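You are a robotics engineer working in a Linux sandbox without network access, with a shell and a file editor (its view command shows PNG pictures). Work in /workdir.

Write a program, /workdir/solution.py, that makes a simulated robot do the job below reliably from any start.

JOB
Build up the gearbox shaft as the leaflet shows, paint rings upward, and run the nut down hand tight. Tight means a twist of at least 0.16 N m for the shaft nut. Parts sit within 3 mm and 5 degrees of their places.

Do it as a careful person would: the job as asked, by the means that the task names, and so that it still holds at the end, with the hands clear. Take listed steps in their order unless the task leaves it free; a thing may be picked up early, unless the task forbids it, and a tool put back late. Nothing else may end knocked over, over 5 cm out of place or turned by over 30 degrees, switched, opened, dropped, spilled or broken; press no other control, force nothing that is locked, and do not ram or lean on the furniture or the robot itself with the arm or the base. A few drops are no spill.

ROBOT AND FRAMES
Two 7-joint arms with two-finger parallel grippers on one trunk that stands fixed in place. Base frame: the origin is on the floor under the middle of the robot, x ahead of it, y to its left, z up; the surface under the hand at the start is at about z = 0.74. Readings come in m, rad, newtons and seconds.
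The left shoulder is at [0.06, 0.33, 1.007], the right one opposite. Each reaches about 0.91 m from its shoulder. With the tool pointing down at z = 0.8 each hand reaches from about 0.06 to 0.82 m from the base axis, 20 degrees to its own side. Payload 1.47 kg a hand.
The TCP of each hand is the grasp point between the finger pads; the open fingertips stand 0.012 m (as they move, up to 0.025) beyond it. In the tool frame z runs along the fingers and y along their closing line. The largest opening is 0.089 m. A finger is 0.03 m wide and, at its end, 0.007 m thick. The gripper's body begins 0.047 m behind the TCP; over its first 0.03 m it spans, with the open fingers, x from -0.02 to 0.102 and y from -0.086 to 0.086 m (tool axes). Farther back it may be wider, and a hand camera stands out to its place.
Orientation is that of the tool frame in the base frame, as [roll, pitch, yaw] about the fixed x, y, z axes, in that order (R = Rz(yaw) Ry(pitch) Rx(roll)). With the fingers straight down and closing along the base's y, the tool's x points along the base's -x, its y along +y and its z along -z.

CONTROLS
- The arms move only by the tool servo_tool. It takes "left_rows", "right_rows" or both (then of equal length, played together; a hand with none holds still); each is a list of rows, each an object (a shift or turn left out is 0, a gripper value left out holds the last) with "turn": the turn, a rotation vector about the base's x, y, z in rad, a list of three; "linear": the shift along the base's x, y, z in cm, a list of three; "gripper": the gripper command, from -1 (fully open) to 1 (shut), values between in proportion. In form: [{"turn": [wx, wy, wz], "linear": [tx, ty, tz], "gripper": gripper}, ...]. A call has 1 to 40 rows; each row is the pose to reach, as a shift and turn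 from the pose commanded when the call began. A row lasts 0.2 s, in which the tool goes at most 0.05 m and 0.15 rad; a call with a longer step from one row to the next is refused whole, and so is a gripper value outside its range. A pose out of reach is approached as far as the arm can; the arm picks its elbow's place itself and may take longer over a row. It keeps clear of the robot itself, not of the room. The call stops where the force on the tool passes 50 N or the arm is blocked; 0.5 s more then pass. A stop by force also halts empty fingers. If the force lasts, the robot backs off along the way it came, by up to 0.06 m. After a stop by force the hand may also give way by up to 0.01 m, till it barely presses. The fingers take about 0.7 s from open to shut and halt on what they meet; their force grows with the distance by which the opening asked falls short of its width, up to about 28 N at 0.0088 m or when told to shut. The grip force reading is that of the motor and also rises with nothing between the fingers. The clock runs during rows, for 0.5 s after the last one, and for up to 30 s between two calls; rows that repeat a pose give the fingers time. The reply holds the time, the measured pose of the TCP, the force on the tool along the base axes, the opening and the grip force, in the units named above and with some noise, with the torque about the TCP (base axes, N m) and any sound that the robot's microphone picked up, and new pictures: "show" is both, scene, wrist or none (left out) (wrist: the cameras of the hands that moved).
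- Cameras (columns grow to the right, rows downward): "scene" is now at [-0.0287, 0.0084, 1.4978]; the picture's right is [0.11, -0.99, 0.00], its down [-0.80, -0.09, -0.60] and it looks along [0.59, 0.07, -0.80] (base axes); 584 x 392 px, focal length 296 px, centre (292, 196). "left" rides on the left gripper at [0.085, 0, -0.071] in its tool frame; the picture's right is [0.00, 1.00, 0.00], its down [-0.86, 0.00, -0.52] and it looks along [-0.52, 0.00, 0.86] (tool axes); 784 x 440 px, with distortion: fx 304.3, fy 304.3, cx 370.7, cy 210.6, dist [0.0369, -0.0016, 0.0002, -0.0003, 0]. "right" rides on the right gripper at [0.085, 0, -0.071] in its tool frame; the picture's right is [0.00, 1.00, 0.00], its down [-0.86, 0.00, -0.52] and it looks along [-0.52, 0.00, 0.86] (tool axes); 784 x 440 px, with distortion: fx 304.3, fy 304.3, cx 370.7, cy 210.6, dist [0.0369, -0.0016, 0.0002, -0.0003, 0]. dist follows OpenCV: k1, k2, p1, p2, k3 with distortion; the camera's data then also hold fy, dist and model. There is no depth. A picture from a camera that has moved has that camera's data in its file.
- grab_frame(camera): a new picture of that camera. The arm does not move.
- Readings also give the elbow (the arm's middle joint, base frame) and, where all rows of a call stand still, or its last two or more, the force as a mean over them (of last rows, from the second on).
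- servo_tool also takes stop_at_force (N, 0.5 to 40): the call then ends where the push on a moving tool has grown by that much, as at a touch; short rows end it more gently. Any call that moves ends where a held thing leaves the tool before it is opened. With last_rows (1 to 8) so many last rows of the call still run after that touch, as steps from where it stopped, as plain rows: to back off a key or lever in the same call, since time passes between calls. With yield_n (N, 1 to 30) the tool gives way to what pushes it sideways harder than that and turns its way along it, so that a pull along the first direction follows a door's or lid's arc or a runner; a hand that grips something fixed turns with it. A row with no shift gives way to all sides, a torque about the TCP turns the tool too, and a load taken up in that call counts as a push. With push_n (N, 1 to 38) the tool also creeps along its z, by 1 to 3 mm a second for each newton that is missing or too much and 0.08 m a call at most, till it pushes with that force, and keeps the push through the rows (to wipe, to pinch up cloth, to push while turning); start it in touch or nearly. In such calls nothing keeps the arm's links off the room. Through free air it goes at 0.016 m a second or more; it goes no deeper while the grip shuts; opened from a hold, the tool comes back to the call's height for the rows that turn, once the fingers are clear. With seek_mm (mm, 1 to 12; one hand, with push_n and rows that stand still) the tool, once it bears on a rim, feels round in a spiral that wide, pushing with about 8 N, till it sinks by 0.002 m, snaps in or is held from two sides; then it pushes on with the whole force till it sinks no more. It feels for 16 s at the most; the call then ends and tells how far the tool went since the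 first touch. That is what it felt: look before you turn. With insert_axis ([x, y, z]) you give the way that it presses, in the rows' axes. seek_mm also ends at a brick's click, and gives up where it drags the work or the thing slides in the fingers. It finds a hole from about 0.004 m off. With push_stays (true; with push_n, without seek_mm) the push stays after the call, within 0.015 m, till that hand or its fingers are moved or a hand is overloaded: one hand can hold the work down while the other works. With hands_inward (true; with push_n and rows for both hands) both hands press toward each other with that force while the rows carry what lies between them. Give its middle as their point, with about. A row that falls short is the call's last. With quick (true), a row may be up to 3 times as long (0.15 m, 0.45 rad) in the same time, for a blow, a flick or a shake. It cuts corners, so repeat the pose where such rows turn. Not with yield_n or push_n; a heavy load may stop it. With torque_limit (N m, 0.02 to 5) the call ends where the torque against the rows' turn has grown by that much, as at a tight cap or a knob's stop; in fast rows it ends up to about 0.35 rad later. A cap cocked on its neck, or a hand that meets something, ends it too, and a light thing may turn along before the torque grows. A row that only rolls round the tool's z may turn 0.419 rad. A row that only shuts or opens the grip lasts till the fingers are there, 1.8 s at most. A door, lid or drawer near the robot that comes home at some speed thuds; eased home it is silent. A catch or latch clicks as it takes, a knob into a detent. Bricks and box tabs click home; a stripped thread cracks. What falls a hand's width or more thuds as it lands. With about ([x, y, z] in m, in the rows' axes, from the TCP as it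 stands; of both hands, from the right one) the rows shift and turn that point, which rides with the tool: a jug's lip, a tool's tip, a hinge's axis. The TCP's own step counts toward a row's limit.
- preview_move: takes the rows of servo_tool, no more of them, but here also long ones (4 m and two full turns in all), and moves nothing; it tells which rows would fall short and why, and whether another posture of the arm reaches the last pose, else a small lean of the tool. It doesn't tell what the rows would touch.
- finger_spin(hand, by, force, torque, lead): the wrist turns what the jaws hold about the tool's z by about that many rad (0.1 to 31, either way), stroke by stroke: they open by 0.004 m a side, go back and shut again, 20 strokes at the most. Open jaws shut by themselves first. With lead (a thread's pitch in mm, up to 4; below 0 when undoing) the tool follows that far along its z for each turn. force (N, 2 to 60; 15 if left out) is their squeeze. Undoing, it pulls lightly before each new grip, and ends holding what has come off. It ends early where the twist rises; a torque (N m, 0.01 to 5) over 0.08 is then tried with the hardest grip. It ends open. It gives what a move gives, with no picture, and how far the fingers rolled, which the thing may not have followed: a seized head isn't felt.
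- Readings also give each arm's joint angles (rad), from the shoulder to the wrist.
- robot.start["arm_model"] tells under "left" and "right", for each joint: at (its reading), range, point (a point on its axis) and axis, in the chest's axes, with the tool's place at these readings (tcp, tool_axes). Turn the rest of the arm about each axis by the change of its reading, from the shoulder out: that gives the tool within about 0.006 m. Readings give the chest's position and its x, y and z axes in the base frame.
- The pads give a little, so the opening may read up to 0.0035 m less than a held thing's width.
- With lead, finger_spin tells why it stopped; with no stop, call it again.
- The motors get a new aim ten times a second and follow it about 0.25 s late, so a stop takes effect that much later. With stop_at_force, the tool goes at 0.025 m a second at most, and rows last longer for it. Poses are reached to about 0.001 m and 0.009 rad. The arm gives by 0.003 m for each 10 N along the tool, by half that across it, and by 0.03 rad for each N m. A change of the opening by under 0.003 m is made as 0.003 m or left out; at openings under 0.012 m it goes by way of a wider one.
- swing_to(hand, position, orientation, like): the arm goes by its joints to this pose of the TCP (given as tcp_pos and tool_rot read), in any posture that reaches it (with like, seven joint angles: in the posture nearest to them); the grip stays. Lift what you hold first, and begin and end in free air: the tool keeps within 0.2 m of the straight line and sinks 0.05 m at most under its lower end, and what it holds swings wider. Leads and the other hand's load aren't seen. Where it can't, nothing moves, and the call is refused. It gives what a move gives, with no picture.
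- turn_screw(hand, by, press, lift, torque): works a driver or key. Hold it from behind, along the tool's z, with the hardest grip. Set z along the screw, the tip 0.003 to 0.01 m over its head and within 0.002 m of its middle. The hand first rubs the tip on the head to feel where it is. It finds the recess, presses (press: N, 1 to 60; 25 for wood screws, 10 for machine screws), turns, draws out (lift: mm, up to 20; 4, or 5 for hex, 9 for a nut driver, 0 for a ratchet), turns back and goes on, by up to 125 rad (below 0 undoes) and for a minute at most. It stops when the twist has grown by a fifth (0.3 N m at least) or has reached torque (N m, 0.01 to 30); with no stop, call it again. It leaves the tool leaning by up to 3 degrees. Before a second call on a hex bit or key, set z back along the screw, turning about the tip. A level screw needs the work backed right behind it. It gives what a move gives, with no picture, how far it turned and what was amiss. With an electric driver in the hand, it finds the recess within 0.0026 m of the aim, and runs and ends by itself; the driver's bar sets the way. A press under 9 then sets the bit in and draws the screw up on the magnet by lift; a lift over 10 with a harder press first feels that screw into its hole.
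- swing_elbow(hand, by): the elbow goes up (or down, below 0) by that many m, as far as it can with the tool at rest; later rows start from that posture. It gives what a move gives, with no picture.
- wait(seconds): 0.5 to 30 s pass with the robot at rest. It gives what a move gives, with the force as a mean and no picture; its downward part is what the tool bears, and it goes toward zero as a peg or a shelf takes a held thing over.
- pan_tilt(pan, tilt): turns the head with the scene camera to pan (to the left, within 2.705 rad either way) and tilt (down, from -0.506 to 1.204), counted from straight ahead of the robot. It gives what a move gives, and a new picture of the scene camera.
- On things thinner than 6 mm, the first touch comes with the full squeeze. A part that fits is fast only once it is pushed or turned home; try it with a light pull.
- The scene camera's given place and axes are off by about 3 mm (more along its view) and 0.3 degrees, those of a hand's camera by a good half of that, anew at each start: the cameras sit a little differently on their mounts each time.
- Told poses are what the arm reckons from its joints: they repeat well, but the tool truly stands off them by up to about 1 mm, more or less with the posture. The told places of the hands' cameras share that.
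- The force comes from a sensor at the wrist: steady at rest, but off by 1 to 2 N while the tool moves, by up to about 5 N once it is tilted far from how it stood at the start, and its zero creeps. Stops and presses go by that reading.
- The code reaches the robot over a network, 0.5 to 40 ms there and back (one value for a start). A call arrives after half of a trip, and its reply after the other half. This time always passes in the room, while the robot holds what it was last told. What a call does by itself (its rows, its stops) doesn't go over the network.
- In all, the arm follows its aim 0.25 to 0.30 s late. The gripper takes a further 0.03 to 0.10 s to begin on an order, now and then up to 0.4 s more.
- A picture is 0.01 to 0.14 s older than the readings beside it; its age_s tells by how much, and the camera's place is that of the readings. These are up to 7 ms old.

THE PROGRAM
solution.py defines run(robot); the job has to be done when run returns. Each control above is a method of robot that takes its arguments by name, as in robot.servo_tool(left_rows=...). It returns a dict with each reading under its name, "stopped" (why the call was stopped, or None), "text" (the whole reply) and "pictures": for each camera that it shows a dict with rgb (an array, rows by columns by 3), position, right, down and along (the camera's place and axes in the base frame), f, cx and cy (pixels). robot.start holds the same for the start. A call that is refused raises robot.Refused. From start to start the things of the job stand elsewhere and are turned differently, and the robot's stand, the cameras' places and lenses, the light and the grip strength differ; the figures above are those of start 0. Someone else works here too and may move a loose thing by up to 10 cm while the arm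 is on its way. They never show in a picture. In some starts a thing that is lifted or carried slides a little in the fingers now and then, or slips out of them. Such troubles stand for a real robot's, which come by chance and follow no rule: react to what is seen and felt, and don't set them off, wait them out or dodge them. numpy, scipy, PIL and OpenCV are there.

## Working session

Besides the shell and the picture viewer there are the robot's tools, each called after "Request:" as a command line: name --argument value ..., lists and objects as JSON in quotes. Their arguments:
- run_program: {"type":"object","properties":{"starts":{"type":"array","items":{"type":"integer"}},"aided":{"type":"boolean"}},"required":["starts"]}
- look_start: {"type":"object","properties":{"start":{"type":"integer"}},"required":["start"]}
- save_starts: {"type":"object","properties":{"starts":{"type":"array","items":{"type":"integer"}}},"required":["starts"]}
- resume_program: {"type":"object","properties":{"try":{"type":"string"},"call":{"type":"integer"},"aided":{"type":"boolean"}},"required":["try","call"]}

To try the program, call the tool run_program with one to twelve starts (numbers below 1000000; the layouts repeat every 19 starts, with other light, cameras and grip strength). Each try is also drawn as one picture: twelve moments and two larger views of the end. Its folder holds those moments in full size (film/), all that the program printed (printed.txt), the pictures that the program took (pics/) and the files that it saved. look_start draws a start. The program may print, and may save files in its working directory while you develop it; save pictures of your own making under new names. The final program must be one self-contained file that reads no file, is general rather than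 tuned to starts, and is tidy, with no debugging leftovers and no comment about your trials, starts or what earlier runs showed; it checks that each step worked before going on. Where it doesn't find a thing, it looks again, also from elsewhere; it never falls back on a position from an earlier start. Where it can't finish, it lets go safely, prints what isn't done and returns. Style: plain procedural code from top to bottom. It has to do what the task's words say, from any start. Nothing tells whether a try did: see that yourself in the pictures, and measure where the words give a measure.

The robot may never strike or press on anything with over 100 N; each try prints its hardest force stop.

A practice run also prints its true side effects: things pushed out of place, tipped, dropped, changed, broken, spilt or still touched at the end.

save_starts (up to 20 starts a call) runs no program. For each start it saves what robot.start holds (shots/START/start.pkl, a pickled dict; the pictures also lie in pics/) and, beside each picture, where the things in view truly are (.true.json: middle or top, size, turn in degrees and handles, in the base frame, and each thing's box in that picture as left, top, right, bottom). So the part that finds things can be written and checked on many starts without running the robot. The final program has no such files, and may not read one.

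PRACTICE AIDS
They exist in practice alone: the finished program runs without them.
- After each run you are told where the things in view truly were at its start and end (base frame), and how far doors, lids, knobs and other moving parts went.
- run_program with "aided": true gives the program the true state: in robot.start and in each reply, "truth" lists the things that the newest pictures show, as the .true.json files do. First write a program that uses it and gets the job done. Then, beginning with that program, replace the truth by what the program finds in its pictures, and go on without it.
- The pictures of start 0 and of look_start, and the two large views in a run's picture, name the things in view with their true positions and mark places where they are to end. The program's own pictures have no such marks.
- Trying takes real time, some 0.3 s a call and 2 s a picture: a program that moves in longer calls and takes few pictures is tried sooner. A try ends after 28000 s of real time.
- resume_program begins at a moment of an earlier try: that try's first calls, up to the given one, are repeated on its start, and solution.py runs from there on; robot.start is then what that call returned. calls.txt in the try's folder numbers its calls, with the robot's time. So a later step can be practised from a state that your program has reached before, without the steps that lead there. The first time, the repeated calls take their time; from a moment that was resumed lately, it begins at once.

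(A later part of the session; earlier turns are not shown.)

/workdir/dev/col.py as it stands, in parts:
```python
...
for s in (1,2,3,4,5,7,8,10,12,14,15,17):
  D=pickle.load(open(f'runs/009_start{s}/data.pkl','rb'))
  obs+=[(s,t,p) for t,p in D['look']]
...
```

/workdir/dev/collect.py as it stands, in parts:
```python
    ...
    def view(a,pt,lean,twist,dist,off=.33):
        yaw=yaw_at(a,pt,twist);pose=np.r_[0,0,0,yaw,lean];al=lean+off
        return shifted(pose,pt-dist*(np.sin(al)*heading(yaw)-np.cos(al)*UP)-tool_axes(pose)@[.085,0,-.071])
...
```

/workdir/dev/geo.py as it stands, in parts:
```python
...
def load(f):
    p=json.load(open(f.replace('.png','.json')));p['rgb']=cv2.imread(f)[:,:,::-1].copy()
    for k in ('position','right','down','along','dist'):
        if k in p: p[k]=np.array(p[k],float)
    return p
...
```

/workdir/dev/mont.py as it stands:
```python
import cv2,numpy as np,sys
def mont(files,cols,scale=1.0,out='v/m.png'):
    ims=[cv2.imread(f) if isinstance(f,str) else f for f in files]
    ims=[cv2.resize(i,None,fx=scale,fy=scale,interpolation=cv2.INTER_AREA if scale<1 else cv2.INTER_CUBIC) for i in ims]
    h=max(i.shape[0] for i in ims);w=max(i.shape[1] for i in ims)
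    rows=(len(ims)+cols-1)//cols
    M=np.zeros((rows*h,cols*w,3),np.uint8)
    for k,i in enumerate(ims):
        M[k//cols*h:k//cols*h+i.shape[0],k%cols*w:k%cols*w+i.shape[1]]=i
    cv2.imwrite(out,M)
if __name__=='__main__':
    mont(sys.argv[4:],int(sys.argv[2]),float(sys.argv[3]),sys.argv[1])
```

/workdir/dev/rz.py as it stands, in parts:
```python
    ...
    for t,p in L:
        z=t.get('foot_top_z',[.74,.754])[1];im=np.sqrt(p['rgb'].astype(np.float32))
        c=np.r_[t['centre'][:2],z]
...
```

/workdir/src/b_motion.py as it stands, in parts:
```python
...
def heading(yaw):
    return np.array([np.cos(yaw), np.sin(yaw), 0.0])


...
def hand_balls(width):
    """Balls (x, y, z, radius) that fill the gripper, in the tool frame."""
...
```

View /workdir/v/m.png

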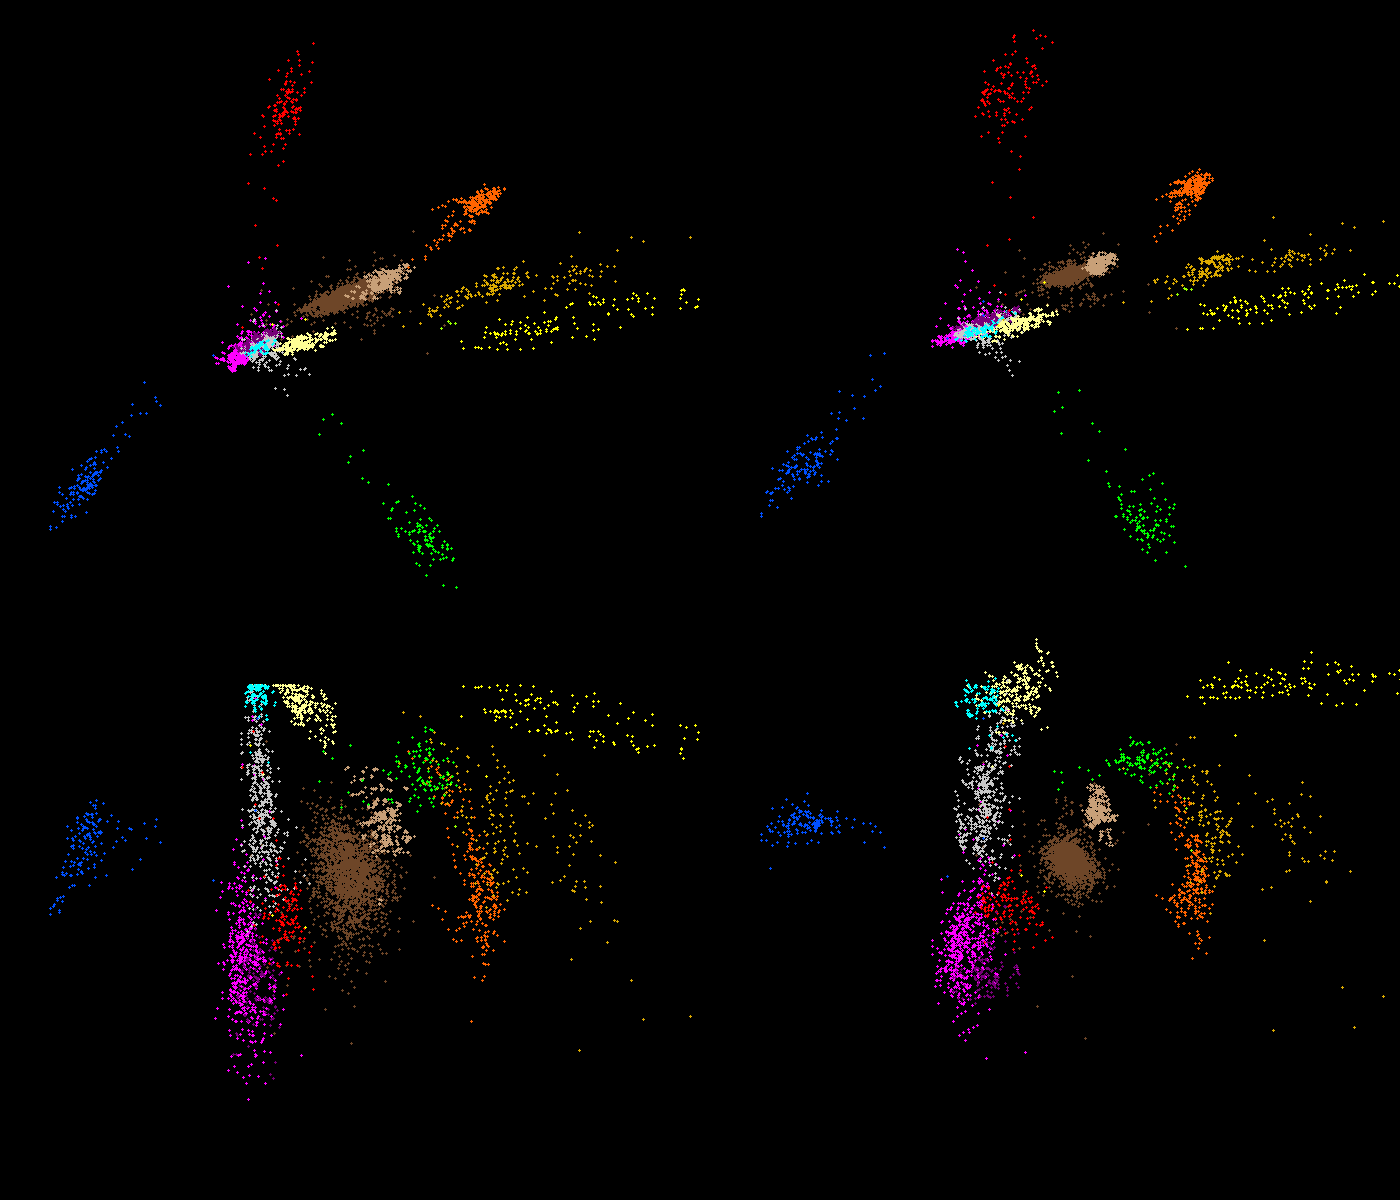

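```bash
cd /workdir && cat > src/a_head.py <<'E'
"""Builds up the gearbox output shaft and runs its nut down hand tight."""
from types import SimpleNamespace

import cv2
import numpy as np
from scipy import ndimage
from scipy.optimize import least_squares
from scipy.spatial.transform import Rotation
from scipy.stats import siegelslopes

MM = 0.001
TABLE = 0.74
UP = np.array([0.0, 0.0, 1.0])
HANDS = {"left": 1, "right": -1}
FULL_OPEN = 0.089
LEAN = 0.75
SHAFT_TOP = 0.231
HIGH = TABLE + 0.30
PARKED = (0.36, 0.75, 1.10, 0.6, 0.0)
REST_HEIGHT = 0.012

# Ranges of redness, yellowness and lightness, as colour_maps() measures them.
COLOURS = {
    "wood": ((-0.12, 0.12), (0.16, 0.55), (3.2, 5.2)),
    "grey": ((-0.08, 0.08), (-0.12, 0.13), (0.0, 6.0)),
    "dark": ((-0.08, 0.10), (-0.14, 0.12), (0.0, 4.7)),
    "steel": ((-0.08, 0.06), (-0.08, 0.11), (4.4, 6.0)),
    "white": ((-0.06, 0.06), (-0.06, 0.08), (5.3, 6.0)),
    "cream": ((-0.20, -0.04), (0.11, 0.38), (5.1, 6.0)),
    "copper": ((0.02, 0.30), (0.57, 1.10), (3.7, 5.4)),
    "brass": ((-0.70, -0.12), (0.55, 1.70), (4.0, 5.6)),
    "nut": ((-0.60, -0.20), (0.45, 1.10), (4.2, 6.0)),
    "yellow": ((-1.10, -0.30), (0.60, 2.00), (5.0, 6.0)),
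    "red": ((0.40, 1.40), (-0.05, 0.30), (3.8, 5.2)),
    "green": ((-1.60, -0.45), (0.20, 0.90), (4.5, 5.6)),
    "blue": ((-0.45, 0.02), (-0.90, -0.25), (4.3, 5.5)),
    "plate": ((-0.45, 0.05), (-0.80, -0.15), (3.2, 5.0)),
}


class Trouble(Exception):
    """A step did not work out."""


def part_kind(name, radius, height, bore, grip, bands, rims, levels=(0.0,)):
    """Sizes come in mm. grip is the height of the fingers' lowest point over the part's underside.

    bands are circles (colour, radius, height) and rims are sharp edges (radius, height).
    levels are the heights over the table at which such a part may lie.
    """
    return SimpleNamespace(name=name, radius=radius * MM, height=height * MM, bore=bore * MM, grip=grip * MM,
                           bands=[(colour, r * MM, z * MM) for colour, r, z in bands],
                           rims=np.array(rims) * MM, levels=levels)


WASHER = part_kind("thrust washer", 24, 4, 12.8, -3.5,
                   [("copper", 21, 4), ("copper", 16, 4), ("wood", 3, 4)],
                   [(13.1, 4), (23.9, 4)], (REST_HEIGHT, 0.0))
NEEDLES = part_kind("needle bearing", 16, 28, 12.8, 12,
                    [("cream", 14.4, 28)], [(12.7, 28), (16, 28)])
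RED = part_kind("red gear", 41.5, 28, 16.3, 3,
                [("red", 34.3, 15), ("grey", 25.5, 20), ("grey", 19.5, 28)],
                [(16.2, 27.5), (21.8, 28), (36.4, 15)])
RING = part_kind("synchro ring", 27, 8, 22.3, 1.2,
                 [("brass", 24, 8), ("wood", 10, 0)], [(22.25, 8), (25.3, 8)])
HUB = part_kind("synchro hub", 26.5, 12, 12.8, 2,
                [("dark", 23, 12), ("dark", 19, 12), ("dark", 15.5, 12)], [(13, 12), (26, 12)])
SLEEVE = part_kind("shift sleeve", 32, 24, 27.1, 2,
                   [("dark", 29.6, 24)], [(27.1, 24), (31.9, 24)])
YELLOW = part_kind("yellow gear", 36.5, 28, 16.3, 8,
                   [("yellow", 28.3, 23), ("grey", 20, 28)], [(16.9, 28), (31.25, 23)])
GREEN = part_kind("green gear", 32, 19, 11.3, 2,
                  [("green", 21, 14), ("grey", 14, 19)], [(11.2, 19), (16, 19), (23.9, 14)])
SPACER = part_kind("spacer tube", 15.5, 16, 11.3, 2.5,
                   [("steel", 13.5, 16)], [(11.2, 16), (15.4, 16)])
BLUE = part_kind("blue gear", 29, 19, 11.3, 2,
                 [("blue", 21, 14), ("grey", 14, 19)], [(11.3, 19), (16.2, 19), (24.1, 14)])
BEARING = part_kind("ball bearing", 23.5, 14, 10.3, 2,
                    [("steel", 21.4, 14), ("dark", 16.7, 14), ("steel", 12.2, 14)],
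                    [(10.25, 13.5), (13.75, 14), (19.6, 14), (23.3, 14)])
WHITE = part_kind("white gear", 26.5, 19, 10.3, 2,
                  [("white", 20.2, 14), ("grey", 13.5, 19)], [(10.25, 18.5), (22.6, 14)])
LOCK = part_kind("lock washer", 17, 4, 8.3, -3.5,
                 [("dark", 14.5, 4), ("dark", 11, 4), ("wood", 3, 4)], [(7.3, 4), (17, 4)], (REST_HEIGHT, 0.0))
NUT = part_kind("shaft nut", 14, 14, 8.1, 3,
                [("nut", 11, 14)], [(8.1, 14)])
KINDS = [WASHER, NEEDLES, RED, RING, HUB, SLEEVE, YELLOW, GREEN, SPACER, BLUE, BEARING, WHITE, LOCK, NUT]
E
cat > src/c_vision.py <<'E'


# ---------------------------------------------------------------- seeing

def circle(count):
    return np.array([heading(angle) for angle in np.arange(count) * 2 * np.pi / count])


def mounted(picture, mount):
    """The camera's place and axes, put right by a small shift and turn along its own axes."""
    axes = np.column_stack([picture["right"], picture["down"], picture["along"]])
    return picture["position"] + axes @ mount[:3], axes @ Rotation.from_rotvec(mount[3:]).as_matrix()


def colour_maps(rgb):
    """For each colour, how well each pixel has it, from 0 to 1."""
    red, green, blue = np.log(cv2.GaussianBlur(rgb.astype(np.float32), (0, 0), 0.6) + 8).transpose(2, 0, 1)
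    measures = (red - green - 0.6 * (green - blue), green - blue, green)
    return {name: np.exp(-sum(((value - value.clip(*span)) / soft) ** 2
                              for value, span, soft in zip(measures, spans, (0.05, 0.06, 0.2))))
            for name, spans in COLOURS.items()}


def view_of(picture, mount=np.zeros(6)):
    at, axes = mounted(picture, mount)
    rgb = np.asarray(picture["rgb"])
    return SimpleNamespace(at=at, axes=axes, picture=picture, colours=colour_maps(rgb),
                           tones=np.sqrt(cv2.GaussianBlur(rgb.astype(np.float32), (0, 0), 0.6)),
                           free=np.ones(rgb.shape[:2], np.float32))


def project(view, points):
    lens = view.picture
    local = (points - view.at) @ view.axes
    flat = (local[..., :2] / local[..., 2:].clip(1e-3)).clip(-2, 2)
    k1, k2 = lens.get("dist", (0, 0))[:2]
    spread = (flat ** 2).sum(-1, keepdims=True)
    return flat * (1 + k1 * spread + k2 * spread ** 2) * lens["f"] + [lens["cx"], lens["cy"]]


def sample(view, image, points):
    """The image's values where those points appear in it."""
    pixels = project(view, points).astype(np.float32).reshape(-1, points.shape[-2], 2)
    return cv2.remap(image, pixels, None, cv2.INTER_LINEAR).reshape(points.shape[:-1] + image.shape[2:])


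def hide(view, balls):
    """Mark what these balls cover as out of sight."""
    for ball in balls:
        depth = (ball[:3] - view.at) @ view.axes[:, 2]
        if depth > 3 * ball[3]:
            middle = project(view, ball[:3]).round().astype(int).tolist()
            cv2.circle(view.free, middle, int(1.2 * view.picture["f"] * ball[3] / depth) + 2, 0.0, -1)


def share(view, colour, points):
    """How much of those points that are in sight has that colour."""
    free = sample(view, view.free, points)
    return (sample(view, view.colours[colour], points) * free).sum(-1) / (free.sum(-1) + 0.1)


def in_sight(view, kind, at):
    return sample(view, view.free, at + kind.height * UP + kind.radius * circle(24)).mean() > 0.95


def contrast(view, points, normals):
    """How sharply the picture changes across an outline, for each placing of it."""
    reach = max(0.0005, 0.8 * np.linalg.norm(points.reshape(-1, 3)[0] - view.at) / view.picture["f"])
    step = sample(view, view.tones, points + reach * normals) - sample(view, view.tones, points - reach * normals)
    return np.sqrt(np.linalg.norm(step, axis=-1)).mean(-1)


def fit_rims(view, rims, at, steps=(0.0008, 0.00015)):
    """The place near at where those rims fit the picture best, and their contrast there."""
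    normals = np.tile(circle(48), (len(rims), 1))
    outline = np.vstack([radius * circle(48) + z * UP for radius, z in rims])
    grid = np.array([(x, y, 0) for x in range(-4, 5) for y in range(-4, 5)])
    for step in steps:
        places = at + step * grid
        scores = contrast(view, places[:, None] + outline, normals)
        at = places[scores.argmax()]
    return at, scores.max()


def surround(view, kind, at):
    """Points on the table just outside of the part's outline."""
    toward = view.at - at
    far = (circle(36) @ toward < 0)[:, None]
    return at + (kind.radius + 0.005) * circle(36) + far * kind.height * UP


def examine(view, kind, at):
    """The part of that kind near at, with a score for how well the picture bears it out."""
    at, sharp = fit_rims(view, kind.rims, at)
    shares = [share(view, colour, at + z * UP + radius * circle(36)) for colour, radius, z in kind.bands]
    alone = share(view, "wood", surround(view, kind, at))
    return SimpleNamespace(kind=kind, at=at, score=min(shares) * min(1.0, alone / 0.8) * sharp,
                           detail=(np.round(shares, 2), round(float(alone), 2), round(float(sharp), 2)))


def ring_filter(image, radius):
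    size = int(radius) + 2
    x, y = np.mgrid[-size:size + 1, -size:size + 1]
    kernel = (1 - abs(np.hypot(x, y) - radius)).clip(0).astype(np.float32)
    return cv2.filter2D(image, -1, kernel / kernel.sum(), borderType=cv2.BORDER_CONSTANT)


def detect(view, kinds):
    """The parts of those kinds that lie flat in the picture."""
    rise = view.at[2] - TABLE
    cell = rise / 250
    x, y = np.mgrid[-350:351, -350:351] * cell
    rays = np.dstack([x, y, np.full_like(x, -rise)])
    pixels = project(view, view.at + rays).astype(np.float32)
    flat = {name: cv2.remap(image * view.free, pixels, None, cv2.INTER_LINEAR) for name, image in view.colours.items()}
    found = []
    for kind in kinds:
        colour, radius, z = kind.bands[0]
        for level in kind.levels:
            scale = (rise - level - z) / rise
            likely = (ring_filter(flat[colour], radius / scale / cell)
                      * ring_filter(flat["wood"], (kind.radius + 0.008) / scale / cell))
            peaks = np.argwhere((likely > 0.2) & (likely == cv2.dilate(likely, np.ones((15, 15)))))
            for i, j in sorted(peaks, key=lambda peak: -likely[tuple(peak)])[:5]:
                at = view.at + scale * rays[i, j] - z * UP
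                if in_sight(view, kind, at):
                    found.append(examine(view, kind, at))
    kept = []
    for thing in sorted(found, key=lambda thing: -thing.score):
        if thing.score > 0.3 and all(gap(thing, other) > -0.012 for other in kept):
            kept.append(thing)
    return kept


def gap(a, b):
    return np.linalg.norm(a.at[:2] - b.at[:2]) - a.kind.radius - b.kind.radius
E
cat > dev/lib.py <<'E'
import sys,pickle,time,glob
sys.path.insert(0,'/workdir/dev')
from mont import mont
for f in sorted(glob.glob('/workdir/src/*.py')): exec(compile(open(f).read(),f,'exec'))
np.set_printoptions(precision=2,suppress=True,linewidth=200)
NAME={'thrust washer':WASHER,'needle bearing':NEEDLES,'red-ringed gear':RED,'synchro hub':HUB,'brass synchro ring':RING,'green-ringed gear':GREEN,'ball bearing':BEARING,'white-ringed gear':WHITE,'nut':NUT,'shaft nut':NUT,'shift sleeve':SLEEVE,'yellow-ringed gear':YELLOW,'spacer tube':SPACER,'blue-ringed gear':BLUE,'dark lock washer':LOCK}
def mkview(p,mount=np.zeros(6)):
    v=view_of(p,mount);b=hand_balls(p['width']);b[:,:3]=p['tcp']+b[:,:3]@p['axes'].T;hide(v,b);return v
E
cat > dev/tdet.py <<'E'
exec(open('dev/lib.py').read())
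from collections import defaultdict
S=defaultdict(list);t0=time.time();n=0;bad=[]
for s in (1,2,3,4,5,7,8,10,12,14,15,17):
    D=pickle.load(open(f'runs/009_start{s}/data.pkl','rb'))
    for k,p in enumerate(D['survey']+[p for t,p in D['look']]):
        v=mkview(p);det=detect(v,KINDS);n+=1;used=set()
        for t in D['truth']:
            K=NAME[t['name']];at=np.r_[t['centre'][:2],t['foot_top_z'][0]]
            m=[d for d in det if d.kind is K and np.linalg.norm(d.at-at)<.009]
            used|={id(d) for d in m}
            d=at-v.at
            if m: S[K.name].append(m[0].score)
            elif in_sight(v,K,at) and np.hypot(*d[:2])<1.0*abs(d[2]):
                e=examine(v,K,at);bad.append((p,v,at,f'{s}.{k} miss {K.name[:9]}'));print(s,k,'miss',K.name,round(e.score,2),e.detail)
        for d in det:
            if id(d) not in used:
                if d.kind is NUT: S['nut'].append(d.score)
                else: print(s,k,'false',d.kind.name,d.at,round(d.score,2),d.detail);bad.append((p,v,d.at,f'{s}.{k} F {d.kind.name[:11]}'))
print((time.time()-t0)/n)
for k,v in S.items(): print(k,len(v),np.percentile(v,[0,5,25,50,100]))
ims=[]
for p,v,at,txt in bad[:70]:
    im=cv2.getRectSubPix(p['rgb'][:,:,::-1].copy(),(150,130),tuple(map(float,project(v,at))));cv2.putText(im,txt,(0,12),0,.42,(0,255,255));ims.append(im)
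mont(ims,10,1,'v/m.png')
E
python3 dev/tdet.py > v/out.txt; wc -l v/out.txt; tail -60 v/out.txt
```

```text
804 v/out.txt
14 2 false shift sleeve [ 0.57 -0.13  0.74] 0.33 (array([0.61], dtype=float32), 0.46, 0.93)
14 2 false needle bearing [0.92 0.11 0.74] 0.3 (array([0.57], dtype=float32), 0.63, 0.67)
14 3 false lock washer [ 0.51 -0.4   0.74] 1.75 (array([1.  , 0.99, 1.  ], dtype=float32), 1.0, 1.77)
14 3 false spacer tube [ 0.71 -0.21  0.74] 0.99 (array([0.77], dtype=float32), 0.95, 1.29)
14 3 false spacer tube [ 0.63 -0.16  0.74] 0.74 (array([0.57], dtype=float32), 0.99, 1.29)
14 3 false spacer tube [0.76 0.09 0.74] 0.71 (array([0.88], dtype=float32), 0.79, 0.81)
14 3 false needle bearing [ 0.34 -0.34  0.74] 0.64 (array([0.54], dtype=float32), 0.97, 1.17)
14 3 false white gear [ 0.76 -0.19  0.74] 0.42 (array([0.46, 1.  ], dtype=float32), 0.58, 1.28)
14 3 false white gear [ 0.76 -0.07  0.74] 0.33 (array([0.81, 1.  ], dtype=float32), 0.52, 0.63)
14 3 false lock washer [ 0.78 -0.25  0.74] 0.31 (array([0.88, 0.91, 0.46], dtype=float32), 0.68, 0.79)
14 3 false white gear [0.77 0.04 0.74] 0.3 (array([0.69, 1.  ], dtype=float32), 0.59, 0.59)
14 4 false spacer tube [ 0.74 -0.25  0.74] 0.68 (array([0.77], dtype=float32), 0.63, 1.12)
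14 4 false synchro hub [ 0.45 -0.72  0.74] 0.48 (array([0.54, 0.67, 0.76], dtype=float32), 0.88, 0.89)
14 4 false synchro hub [ 0.64 -0.71  0.74] 0.46 (array([0.92, 1.  , 1.  ], dtype=float32), 0.51, 0.79)
14 4 false spacer tube [ 0.74 -0.21  0.74] 0.46 (array([0.8], dtype=float32), 0.51, 0.91)
14 4 false spacer tube [ 0.81 -0.25  0.74] 0.38 (array([0.77], dtype=float32), 0.43, 0.93)
14 5 false spacer tube [ 0.75 -0.24  0.74] 0.59 (array([0.83], dtype=float32), 0.54, 1.06)
14 5 false shift sleeve [ 0.63 -0.71  0.74] 0.59 (array([0.64], dtype=float32), 0.74, 0.99)
14 5 false spacer tube [ 0.91 -0.26  0.74] 0.52 (array([0.63], dtype=float32), 0.66, 1.0)
14 5 false spacer tube [ 0.66 -0.71  0.74] 0.49 (array([0.75], dtype=float32), 0.57, 0.91)
14 5 false shift sleeve [ 0.63 -0.82  0.74] 0.4 (array([0.71], dtype=float32), 0.5, 0.9)
14 6 miss lock washer 1.99 (array([1., 1., 1.], dtype=float32), 1.0, 2.0)
14 6 false lock washer [ 0.5  -0.39  0.74] 2.06 (array([1., 1., 1.], dtype=float32), 1.0, 2.07)
14 6 false spacer tube [0.77 0.14 0.74] 0.56 (array([0.89], dtype=float32), 0.53, 0.95)
14 6 false white gear [0.96 0.29 0.74] 0.48 (array([0.96, 1.  ], dtype=float32), 0.44, 0.9)
14 6 false spacer tube [ 0.75 -0.24  0.74] 0.47 (array([0.66], dtype=float32), 0.63, 0.91)
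14 6 false white gear [0.92 0.26 0.74] 0.41 (array([0.86, 1.  ], dtype=float32), 0.44, 0.88)
14 6 false shift sleeve [ 0.57 -0.07  0.74] 0.41 (array([0.58], dtype=float32), 0.52, 1.07)
14 6 false lock washer [0.7  0.21 0.75] 0.34 (array([0.42, 0.5 , 0.97], dtype=float32), 0.77, 0.84)
14 7 miss lock washer 1.91 (array([0.98, 1.  , 1.  ], dtype=float32), 1.0, 1.95)
14 7 false lock washer [ 0.51 -0.39  0.74] 1.94 (array([0.99, 1.  , 1.  ], dtype=float32), 1.0, 1.95)
14 7 false spacer tube [0.76 0.14 0.74] 0.77 (array([0.98], dtype=float32), 0.62, 1.01)
14 7 false spacer tube [ 0.63 -0.07  0.74] 0.71 (array([0.5], dtype=float32), 0.74, 1.53)
14 7 false spacer tube [ 0.74 -0.24  0.74] 0.64 (array([0.74], dtype=float32), 0.68, 1.02)
14 7 false synchro hub [ 0.67 -0.07  0.74] 0.58 (array([0.76, 0.53, 0.57], dtype=float32), 0.79, 1.12)
14 7 false white gear [ 0.76 -0.08  0.74] 0.35 (array([0.8, 1. ], dtype=float32), 0.53, 0.66)
14 10 false shift sleeve [0.52 0.11 0.74] 0.56 (array([0.64], dtype=float32), 0.61, 1.15)
14 12 false synchro hub [ 0.51 -0.29  0.74] 0.54 (array([0.78, 0.68, 0.71], dtype=float32), 0.55, 1.14)
14 13 false shift sleeve [ 0.51 -0.27  0.74] 0.6 (array([0.67], dtype=float32), 0.58, 1.21)
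14 15 miss needle bearing 2.33 (array([1.], dtype=float32), 1.0, 2.34)
14 17 false shift sleeve [ 0.63 -0.42  0.74] 0.55 (array([0.71], dtype=float32), 0.73, 0.86)
14 17 false spacer tube [ 0.51 -0.31  0.74] 0.33 (array([0.43], dtype=float32), 0.64, 0.95)
15 0 miss thrust washer 1.55 (array([1., 1., 1.], dtype=float32), 1.0, 1.55)
15 0 false thrust washer [0.36 0.15 0.74] 1.56 (array([1., 1., 1.], dtype=float32), 0.99, 1.57)
15 0 false spacer tube [0.69 0.24 0.74] 0.63 (array([0.97], dtype=float32), 0.58, 0.9)
15 0 false spacer tube [0.68 0.08 0.74] 0.5 (array([0.86], dtype=float32), 0.55, 0.85)
15 0 false spacer tube [0.68 0.04 0.74] 0.44 (array([0.79], dtype=float32), 0.54, 0.82)
15 1 false spacer tube [0.7  0.3  0.74] 0.49 (array([0.62], dtype=float32), 0.66, 0.96)
15 1 false white gear [0.79 0.3  0.74] 0.43 (array([0.85, 1.  ], dtype=float32), 0.35, 1.17)
15 1 false spacer tube [0.69 0.04 0.74] 0.35 (array([0.78], dtype=float32), 0.46, 0.79)
15 1 false spacer tube [0.84 0.3  0.74] 0.31 (array([0.83], dtype=float32), 0.39, 0.78)
15 2 false spacer tube [ 0.5  -0.15  0.74] 0.91 (array([0.99], dtype=float32), 0.63, 1.17)
15 2 false spacer tube [0.7  0.3  0.74] 0.51 (array([0.8], dtype=float32), 0.58, 0.89)
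15 2 false white gear [ 0.69 -0.08  0.74] 0.44 (array([0.92, 1.  ], dtype=float32), 0.53, 0.72)
15 2 false lock washer [0.47 0.47 0.74] 0.4 (array([0.61, 0.71, 0.95], dtype=float32), 0.7, 0.74)
15 2 false synchro hub [0.55 0.42 0.74] 0.37 (array([0.57, 0.6 , 0.49], dtype=float32), 0.75, 0.81)
15 3 miss thrust washer 1.14 (array([1., 1., 1.], dtype=float32), 1.0, 1.15)
15 3 miss green gear 0.7 (array([0.91, 0.5 ], dtype=float32), 0.88, 1.4)
15 3 false lock washer [ 0.37 -0.3   0.74] 2.08 (array([1., 1., 1.], dtype=float32), 1.0, 2.08)
15 3 false thrust washerbash:  2225 Killed                     python3 dev/tdet.py > v/out.txt
```

View /workdir/v/m.png

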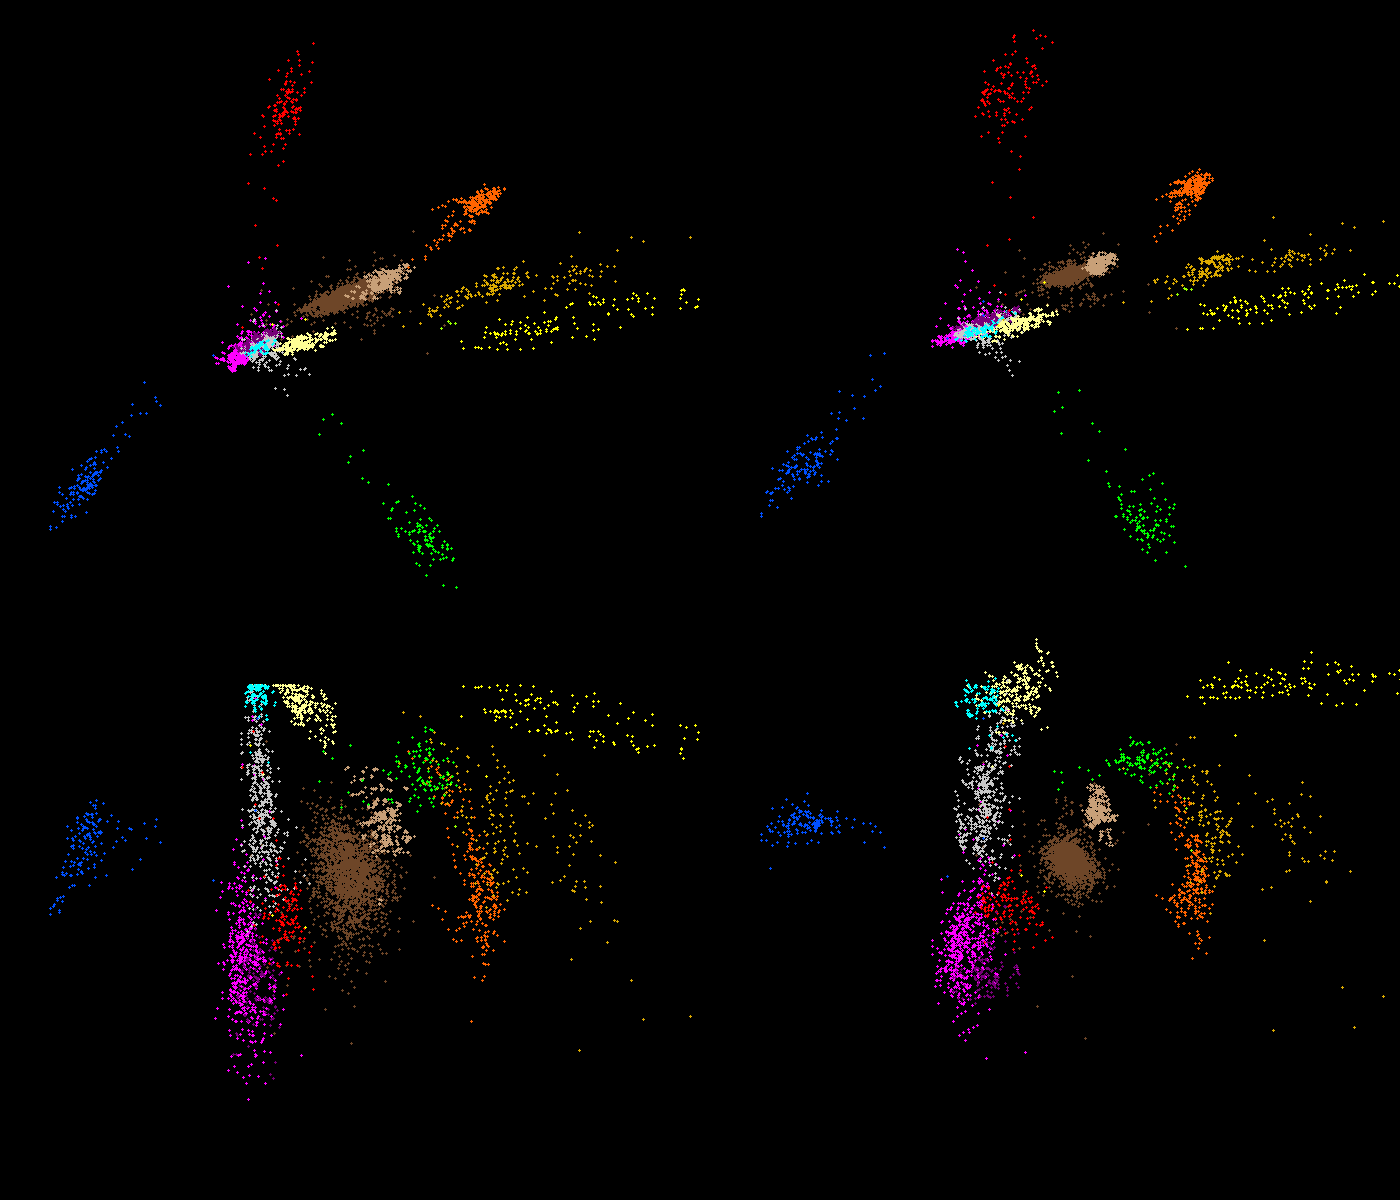

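```bash
cd /workdir && python3 - <<'E'
s=open('src/c_vision.py').read()
s=s.replace('''    return np.sqrt(np.linalg.norm(step, axis=-1)).mean(-1)
''','''    return np.sqrt(np.linalg.norm(step, axis=-1))
''')
s=s.replace('''    """How sharply the picture changes across an outline, for each placing of it."""''','''    """How sharply the picture changes across an outline at those points."""''')
s=s.replace('''        scores = contrast(view, places[:, None] + outline, normals)
        at = places[scores.argmax()]
    return at, scores.max()
''','''        at = places[contrast(view, places[:, None] + outline, normals).mean(1).argmax()]
    arcs = contrast(view, at + outline, normals).reshape(-1, 6).mean(1)
    return at, np.sort(arcs)[:len(arcs) // 2].mean()
''')
s=s.replace('''and their contrast there."""''','''and the contrast of their fainter half."""''')
s=s.replace("score=min(shares) * min(1.0, alone / 0.8) * sharp,","score=(min(shares) * min(1.0, alone / 0.8)) ** 2 * min(sharp, 1.5),")
s=s.replace("for level in kind.levels:","for level in kind.levels if rise < 0.22 else kind.levels[:1]:")
s=s.replace("if in_sight(view, kind, at):","if np.hypot(*rays[i, j, :2]) < 1.1 * rise and in_sight(view, kind, at):").replace("-350:351, -350:351","-320:321, -320:321")
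open('src/c_vision.py','w').write(s)
s=open('dev/tdet.py').read()
s=s.replace("bad.append((p,v,at,","bad.append(crop(p,v,at,").replace("bad.append((p,v,d.at,","bad.append(crop(p,v,d.at,")
s=s[:s.index('ims=[]')]+"mont(bad[:70],10,1,'v/m.png')\n"
s=s.replace("for s in (1,2","""def crop(p,v,at,txt):
    im=cv2.getRectSubPix(p['rgb'][:,:,::-1].copy(),(150,130),tuple(map(float,project(v,at))));cv2.putText(im,txt,(0,12),0,.42,(0,255,255));return im
for s in (1,2""")
s=s.replace("v=mkview(p);","v=mkview(p);sh,lf=D['rough'];hide(v,np.array([(*sh[:2],TABLE+h,.018) for h in np.arange(0,.24,.01)]+[(*sh,.04)]+[(lf[0]*y+lf[1]+.6*h+.01,y,TABLE+h,.02) for y in np.arange(lf[2]+.02,lf[3]-.01,.025) for h in np.arange(.03,.28,.02)]));")
open('dev/tdet.py','w').write(s)
E
python3 dev/tdet.py > v/out.txt; wc -l v/out.txt; sed 's/array//;s/, dtype=float32//' v/out.txt | tail -75
```

```text
46 v/out.txt
1 0 false spacer tube [0.72 0.35 0.74] 0.67 (([0.8]), 0.72, 1.27)
1 3 miss synchro ring 0.79 (([0.9, 1. ]), 0.96, 0.97)
1 3 false synchro ring [0.68 0.23 0.74] 0.65 (([0.9 , 0.75]), 0.88, 1.16)
1 7 false needle bearing [0.45 0.26 0.74] 0.61 (([0.65]), 1.0, 1.41)
1 9 miss needle bearing 1.49 (([1.]), 0.97, 1.74)
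2 7 false needle bearing [0.48 0.21 0.74] 0.52 (([0.65]), 1.0, 1.21)
2 10 miss ball bearing 1.49 (([1., 1., 1.]), 0.96, 2.46)
2 12 miss shift sleeve 0.0 (([0.01]), 1.0, 0.26)
3 6 miss synchro hub 0.01 (([0.09, 0.08, 0.13]), 1.0, 1.63)
5 0 miss green gear 0.29 (([0.95, 0.52]), 1.0, 1.1)
5 0 false shift sleeve [0.62 0.4  0.74] 0.35 (([0.6]), 1.0, 0.95)
5 6 false white gear [0.72 0.13 0.74] 0.31 (([0.99, 0.85]), 0.48, 1.2)
5 13 false thrust washer [ 0.59 -0.25  0.74] 0.72 (([1., 1., 1.]), 1.0, 0.72)
5 13 false needle bearing [ 0.51 -0.15  0.74] 0.38 (([0.61]), 0.88, 1.0)
7 7 false needle bearing [0.44 0.24 0.74] 0.35 (([0.5]), 1.0, 1.4)
7 12 miss yellow gear 1.33 (([1.  , 0.95]), 1.0, 1.46)
10 4 false spacer tube [0.46 0.14 0.74] 0.46 (([0.79]), 0.59, 1.35)
12 3 miss green gear 0.19 (([0.88, 0.4 ]), 1.0, 1.14)
12 4 false lock washer [ 0.5  -0.7   0.75] 0.3 (([0.82, 0.79, 0.66]), 0.82, 0.69)
12 6 false spacer tube [0.72 0.2  0.74] 0.63 (([0.85]), 0.67, 1.26)
12 6 false spacer tube [0.7  0.19 0.74] 0.36 (([0.61]), 0.7, 1.26)
14 15 miss needle bearing 1.49 (([1.]), 1.0, 1.8)
15 0 miss green gear 0.23 (([1.  , 0.45]), 1.0, 1.13)
15 0 false shift sleeve [0.53 0.33 0.74] 0.52 (([0.71]), 1.0, 1.03)
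15 3 miss green gear 0.25 (([0.91, 0.5 ]), 0.88, 0.99)
15 3 false shift sleeve [0.53 0.32 0.74] 0.7 (([0.85]), 0.94, 0.98)
15 4 false needle bearing [ 0.56 -0.11  0.74] 0.33 (([0.59]), 0.9, 0.94)
17 0 miss green gear 0.3 (([1. , 0.5]), 1.0, 1.19)
17 0 false shift sleeve [0.59 0.27 0.74] 0.49 (([0.72]), 1.0, 0.93)
17 12 miss ball bearing 1.0 (([0.89, 1.  , 0.97]), 1.0, 1.25)
17 14 miss needle bearing 1.49 (([1.]), 1.0, 2.06)
0.6001747000601984
thrust washer 84 [0.48 0.91 1.02 1.11 1.49]
red gear 42 [0.43 0.86 1.11 1.36 1.49]
synchro hub 47 [0.83 1.   1.08 1.14 1.37]
synchro ring 79 [0.49 0.91 1.21 1.3  1.49]
needle bearing 79 [0.65 1.24 1.48 1.49 1.49]
white gear 39 [0.83 1.05 1.49 1.49 1.49]
nut 35 [1.   1.47 1.49 1.49 1.49]
ball bearing 38 [0.67 1.23 1.49 1.49 1.49]
green gear 33 [0.32 0.38 0.61 0.96 1.49]
blue gear 49 [0.7  0.91 1.11 1.42 1.49]
lock washer 40 [1.08 1.32 1.42 1.49 1.49]
shift sleeve 51 [0.6  0.69 0.92 1.03 1.34]
yellow gear 44 [0.32 0.34 0.51 0.68 1.49]
spacer tube 36 [1.24 1.33 1.49 1.49 1.49]
```

View /workdir/v/m.png

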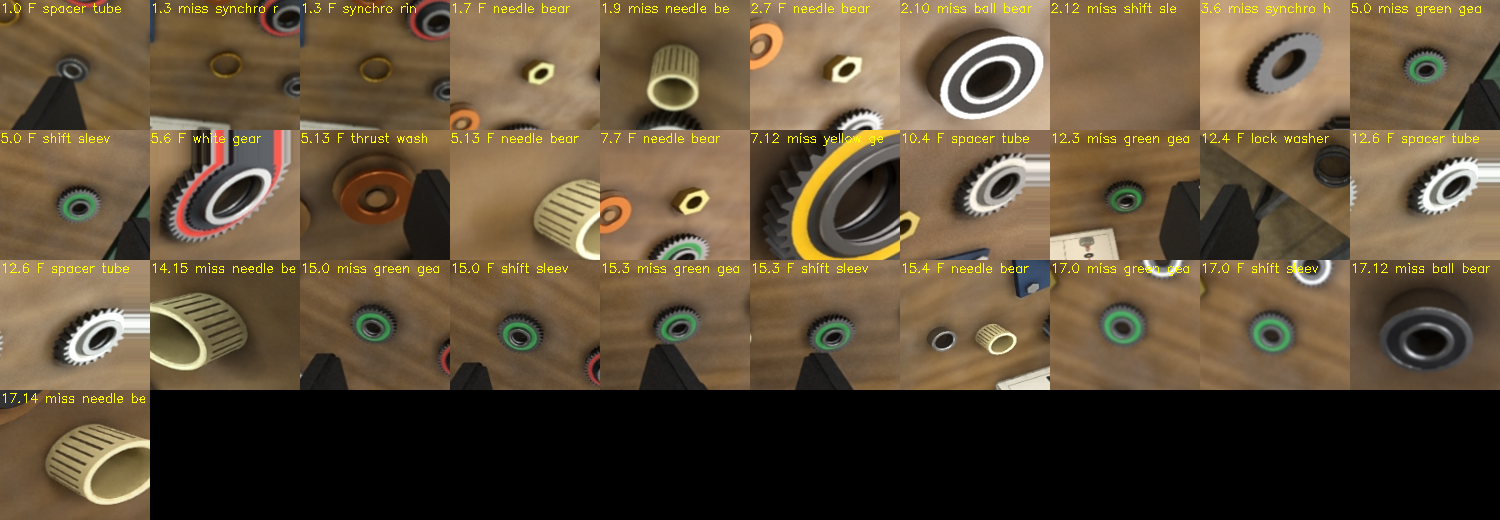

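```bash
cd /workdir && python3 - <<'E'
s=open('src/a_head.py').read()
s=s.replace('[("red", 34.3, 15), ("grey", 25.5, 20), ("grey", 19.5, 28)],\n                [(16.2','[("red", 34.3, 15)], [(16.2')
s=s.replace(', ("grey", 20, 28)','').replace(', ("grey", 14, 19)','')
s=s.replace('("grey", 13.5, 19)','("steel", 13.5, 19)').replace('    "grey": ((-0.08, 0.08), (-0.12, 0.13), (0.0, 6.0)),\n','')
s=s.replace('(0.0, 4.7)),','(0.0, 4.8)),').replace('(-0.08, 0.11), (4.4, 6.0)','(-0.08, 0.11), (4.3, 6.0)')
s+='''SHAFT_FOOT = part_kind("shaft", 36, 19, 0, 0, [("plate", 47, 12), ("dark", 32, 19)], [(36, 19), (36, 8)])
'''
open('src/a_head.py','w').write(s)
s=open('src/c_vision.py').read()
s=s.replace("at + kind.height * UP + kind.radius * circle(24)).mean() > 0.95","at + kind.height * UP + (kind.radius + 0.006) * circle(24)).mean() > 0.9")
s=s.replace("thing.score > 0.3","thing.score > 0.5")
s+='''

def sighting(arm, view, thing):
    """The ray on which that camera saw the middle of the thing's rims."""
    point = thing.at + thing.kind.rims[:, 1].mean() * UP
    return SimpleNamespace(arm=arm, picture=view.picture, ray=(point - view.at) @ view.axes, z=point[2])


def sighted_places(sightings, mounts):
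    """Where the rays meet the thing's level, their weights, and the place that they agree on."""
    places = []
    for seen in sightings:
        at, axes = mounted(seen.picture, mounts[seen.arm.name])
        ray = axes @ seen.ray
        places.append(at[:2] + ray[:2] * (seen.z - at[2]) / ray[2])
    weights = np.array([1 / (0.0003 + 0.004 * seen.ray @ seen.ray) for seen in sightings])
    return np.array(places), weights, np.average(places, 0, weights ** 2)


def calibrate(job):
    """Find how the hand cameras sit, so that all views of a thing agree."""
    spread = np.tile([0.002, 0.002, 0.003, 0.003, 0.003, 0.003], 2)

    def misfit(guess):
        mounts = dict(zip(HANDS, (guess * spread).reshape(2, 6)))
        errors = [guess / 2]
        for thing in job.things:
            places, weights, agreed = sighted_places(thing.sightings, mounts)
            errors.append(((places - agreed) * weights[:, None]).ravel())
        return np.concatenate(errors)

    job.mounts = dict(zip(HANDS, (least_squares(misfit, np.zeros(12), loss="soft_l1").x * spread).reshape(2, 6)))
    for thing in job.things:
        thing.at[:2] = sighted_places(thing.sightings, job.mounts)[2]
'''
open('src/c_vision.py','w').write(s)
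E
cat > dev/tcal.py <<'E'
exec(open('dev/lib.py').read())
for s in (1,2,3,4,5,7,8,10,12,14,15,17):
    D=pickle.load(open(f'runs/009_start{s}/data.pkl','rb'));sh,lf=D['rough']
    job=SimpleNamespace(things=[])
    for k,p in enumerate(D['survey']+[p for t,p in D['look']]):
        v=mkview(p)
        for d in detect(v,KINDS):
            g=sighting(SimpleNamespace(name=p['hand']),v,d)
            m=[t for t in job.things if t.kind is d.kind and np.linalg.norm(t.at-d.at)<.011]
            if m: m[0].sightings.append(g)
            else: d.sightings=[g];job.things.append(d)
    t0=time.time();calibrate(job);t0=time.time()-t0
    def err(things):
        E=[]
        for t in things:
            e=min((t.at[:2]-x['centre'][:2] for x in D['truth']),key=np.linalg.norm)*1000
            if np.linalg.norm(e)<8: E.append(e)
        return np.array(E).reshape(-1,2)
    E=err(job.things)
    print(s,len(job.things),len(E),'mean',E.mean(0),'sd',E.std(0),job.mounts['left']*1000,job.mounts['right']*1000,round(t0,1))
    H=[]
    for t,p in D['hover']:
        e=examine(mkview(p,job.mounts[p['hand']]),NAME[t['name']],np.r_[t['centre'][:2],t['foot_top_z'][0]]);H.append((round(e.score,2),err([e]).round(1).ravel().tolist()))
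    print('   hover',H)
    F=[]
    for p in D['survey']+D['shaft']:
        v=mkview(p,job.mounts[p['hand']])
        if in_sight(v,SHAFT_FOOT,sh):
            g=np.array([(x,y,0) for x in range(-12,13) for y in range(-12,13)])*.002+sh
            c=g[np.prod([share(v,c,g[:,None]+z*UP+r*circle(36)) for c,r,z in SHAFT_FOOT.bands],0).argmax()]
            at,q=fit_rims(v,SHAFT_FOOT.rims,c,(.0015,.0005,.00015));F.append(np.r_[at[:2]*1000,q])
    F=np.array(F);m=np.median(F,0);print('   foot',m,'rough',sh[:2]*1000-m[:2],'dev',np.linalg.norm(F[:,:2]-m[:2],axis=1).round(1))
    T=[]
    for p in D['shaft']:
        v=mkview(p,job.mounts[p['hand']]);at,q=fit_rims(v,np.array([(.007,.231)]),np.r_[m[:2]/1000,TABLE]);T.append(np.r_[at[:2]*1000-m[:2],q].round(1).tolist())
    print('   tip',T)
E
python3 dev/tcal.py 2>&1 | sed 's/np.float32//g'
```

```text
1 20 17 mean [-0.55  0.22] sd [0.56 0.53] [-0.34  1.86 -0.67 -2.44 -1.68  0.97] [ 0.01  0.47 -1.6   0.22 -2.36  0.78] 0.1
   hover [((1.03), [-2.4, 0.6]), ((1.14), [-2.3, 0.7]), ((0.55), [-2.1, -0.5]), ((1.39), [-1.6, 0.5])]
   foot [584.85  50.5    0.96] rough [ 5.15 -0.5 ] dev [1.1 1.2 1.6 0.  0.2 3.2 0.4]
   tip [[-0.8, 0.0, 1.0], [-0.5, 0.0, 1.5], [-1.3, 0.5, 1.1], [-1.0, 1.1, 1.3]]
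2 18 16 mean [ 0.76 -0.17] sd [0.54 0.69] [ 0.26 -1.55 -1.39  1.13  2.3   0.16] [ 0.1   3.24  0.79  1.63  1.09 -2.69] 0.1
   hover [((0.31), [1.0, 0.6]), ((0.02), [-3.2, 1.6])]
   foot [636.83   0.     0.95] rough [  3.17 -10.  ] dev [0.8 1.  0.5 1.7]
   tip [[-1.8, 0.5, 1.3], [-1.3, 0.4, 1.2]]
3 19 16 mean [-0.75 -0.74] sd [0.73 0.34] [ 2.16  0.52 -2.64 -2.03  1.72  1.95] [-0.49 -1.18  1.66 -5.45  2.17 -1.6 ] 0.1
   hover [((1.19), [-1.9, -0.6]), ((1.15), [-1.6, -1.5])]
   foot [584.8   -0.3    0.96] rough [0.2 0.3] dev [1.5 1.9 1.5 0.7 1.1 0.  0.1]
   tip [[-1.2, -0.2, 1.3], [-0.9, -1.4, 1.4], [-1.6, -0.2, 1.3], [-1.1, 1.5, 1.2]]
4 18 16 mean [-0.36  0.33] sd [0.84 0.58] [-1.06  1.86 -1.32 -1.46 -1.74 -0.68] [-2.25 -1.56  2.26 -6.07 -1.91  0.37] 0.1
   hover [((0.49), [-2.0, -0.5])]
   foot [485.05  50.65   0.94] rough [ 4.95 -0.65] dev [1.5 1.  1.1 0.6 0.2 0.  0.1]
   tip [[-0.9, 0.4, 1.0], [0.1, 0.0, 1.7], [-0.8, -0.7, 1.2], [-0.5, 0.8, 1.3]]
5 17 16 mean [-0.53  0.25] sd [0.61 0.62] [ 1.99  1.35 -3.2  -2.02 -1.94  1.96] [-0.63  1.15  0.5   0.53 -2.64  1.4 ] 0.1
   hover [((0.4), [-1.0, -0.5])]
   foot [ 635.35 -100.2     0.99] rough [-5.35 -4.8 ] dev [0.3 0.3 1.  1.  0.5]
   tip [[-1.3, 0.7, 1.1], [-0.3, 1.3, 1.4]]
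7 17 16 mean [1.47 0.61] sd [0.45 0.46] [-2.23  2.47 -1.06 -2.24 -0.75  0.55] [-0.61  1.8   2.03 -3.85  3.32 -0.76] 0.1
   hover []
   foot [586.15   0.8    0.94] rough [3.85 4.2 ] dev [1.4 1.7 2.  0.3 0.5 0.1 0.9]
   tip [[-0.5, 0.6, 1.0], [-1.0, 0.3, 1.7], [-1.0, 0.5, 1.1], [-0.1, -0.1, 1.4]]
8 17 16 mean [0.07 0.53] sd [0.62 0.52] [-1.67  1.42 -3.8  -0.28 -0.72  0.12] [ 1.05  1.14  4.33 -0.67  3.94 -0.12] 0.1
   hover [((1.47), [0.8, 0.3]), ((0.11), [0.3, 1.0]), ((1.4), [-0.3, 0.3]), ((1.14), [-0.4, 0.0])]
   foot [636.33 -49.25   0.9 ] rough [8.68 9.25] dev [0.8 0.3 2.2 0.6]
   tip [[-1.3, 0.1, 0.9], [-2.1, 0.3, 0.9], [-0.8, 0.1, 1.1]]
10 19 16 mean [-0.37  1.33] sd [1.   0.27] [-0.14  1.19 -1.09 -2.61  2.73 -0.63] [  2.64  -0.7    0.27 -10.49  -3.45  -0.33] 0.1
   hover [((0.69), [0.4, 1.3]), ((0.96), [2.9, 1.0]), ((0.49), [1.0, 1.4])]
   foot [585.85 101.2    0.96] rough [-5.85  3.8 ] dev [0.5 1.3 1.3 1.1 3.1]
   tip [[-1.6, 0.7, 1.1], [-3.2, -1.1, 1.6], [-2.2, 0.8, 1.2]]
12 18 17 mean [-0.01  0.  ] sd [0.54 1.89] [ 1.95  0.79 -2.59 -0.6  -2.01 -0.02] [-0.62  0.88 -4.16 -1.34  3.78  1.82] 0.1
   hover [((1.2), [0.1, 0.7]), ((0.55), [0.0, 0.7])]
   foot [586.   -99.42   0.95] rough [-6.    4.43] dev [1.5 0.9 0.8 0.5 0.9 1.9]
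   tip [[-1.6, 0.6, 1.5], [-1.0, 0.0, 1.4], [-1.5, 0.9, 1.1]]
14 18 16 mean [-0.3  -0.53] sd [0.62 0.54] [ 0.95 -0.05 -0.49 -1.09  0.67 -0.62] [ 1.59 -0.16  1.39 -3.36 -0.45  0.67] 0.1
   hover [((0.97), [-0.5, -0.8]), ((0.91), [-1.0, 0.5]), ((0.55), [-1.3, -0.3])]
   foot [ 535.   -100.5     0.96] rough [0.  0.5] dev [1.5 1.5 1.1 0.3 1.2 0.  0.8]
   tip [[-0.5, 1.5, 1.1], [-1.8, -0.3, 1.2], [-1.3, 0.6, 1.0], [-0.8, 1.6, 1.3]]
15 17 16 mean [ 0.07 -0.1 ] sd [0.64 0.58] [-1.71  3.54 -2.26 -0.32  2.49 -0.55] [ 0.34  0.32 -0.39 -2.82  0.08 -0.74] 0.1
   hover [((0.52), [-0.3, -0.1]), ((0.95), [0.5, 0.0])]
   foot [485.5    0.35   0.93] rough [-0.5   9.65] dev [0.8 1.9 1.1 0.7 0.6 0.  0.7]
   tip [[-0.7, 0.5, 1.2], [-1.1, -0.7, 1.5], [-1.0, -0.4, 1.4], [-0.5, 0.8, 1.4]]
17 17 16 mean [0.66 0.05] sd [0.72 0.58] [-0.92  1.42 -1.03 -4.09  3.75 -3.91] [-1.51  1.66  1.3  -3.93  4.65 -0.39] 0.1
   hover [((1.26), [0.7, -0.2]), ((1.35), [-0.3, -0.3]), ((0.51), [0.5, -0.5])]
   foot [636.58 -50.27   0.93] rough [-6.58  0.28] dev [1.2 1.3 0.8 1.2]
   tip [[-2.1, 0.7, 1.6], [-1.9, 0.9, 1.0], [-0.4, 0.5, 1.4]]
```

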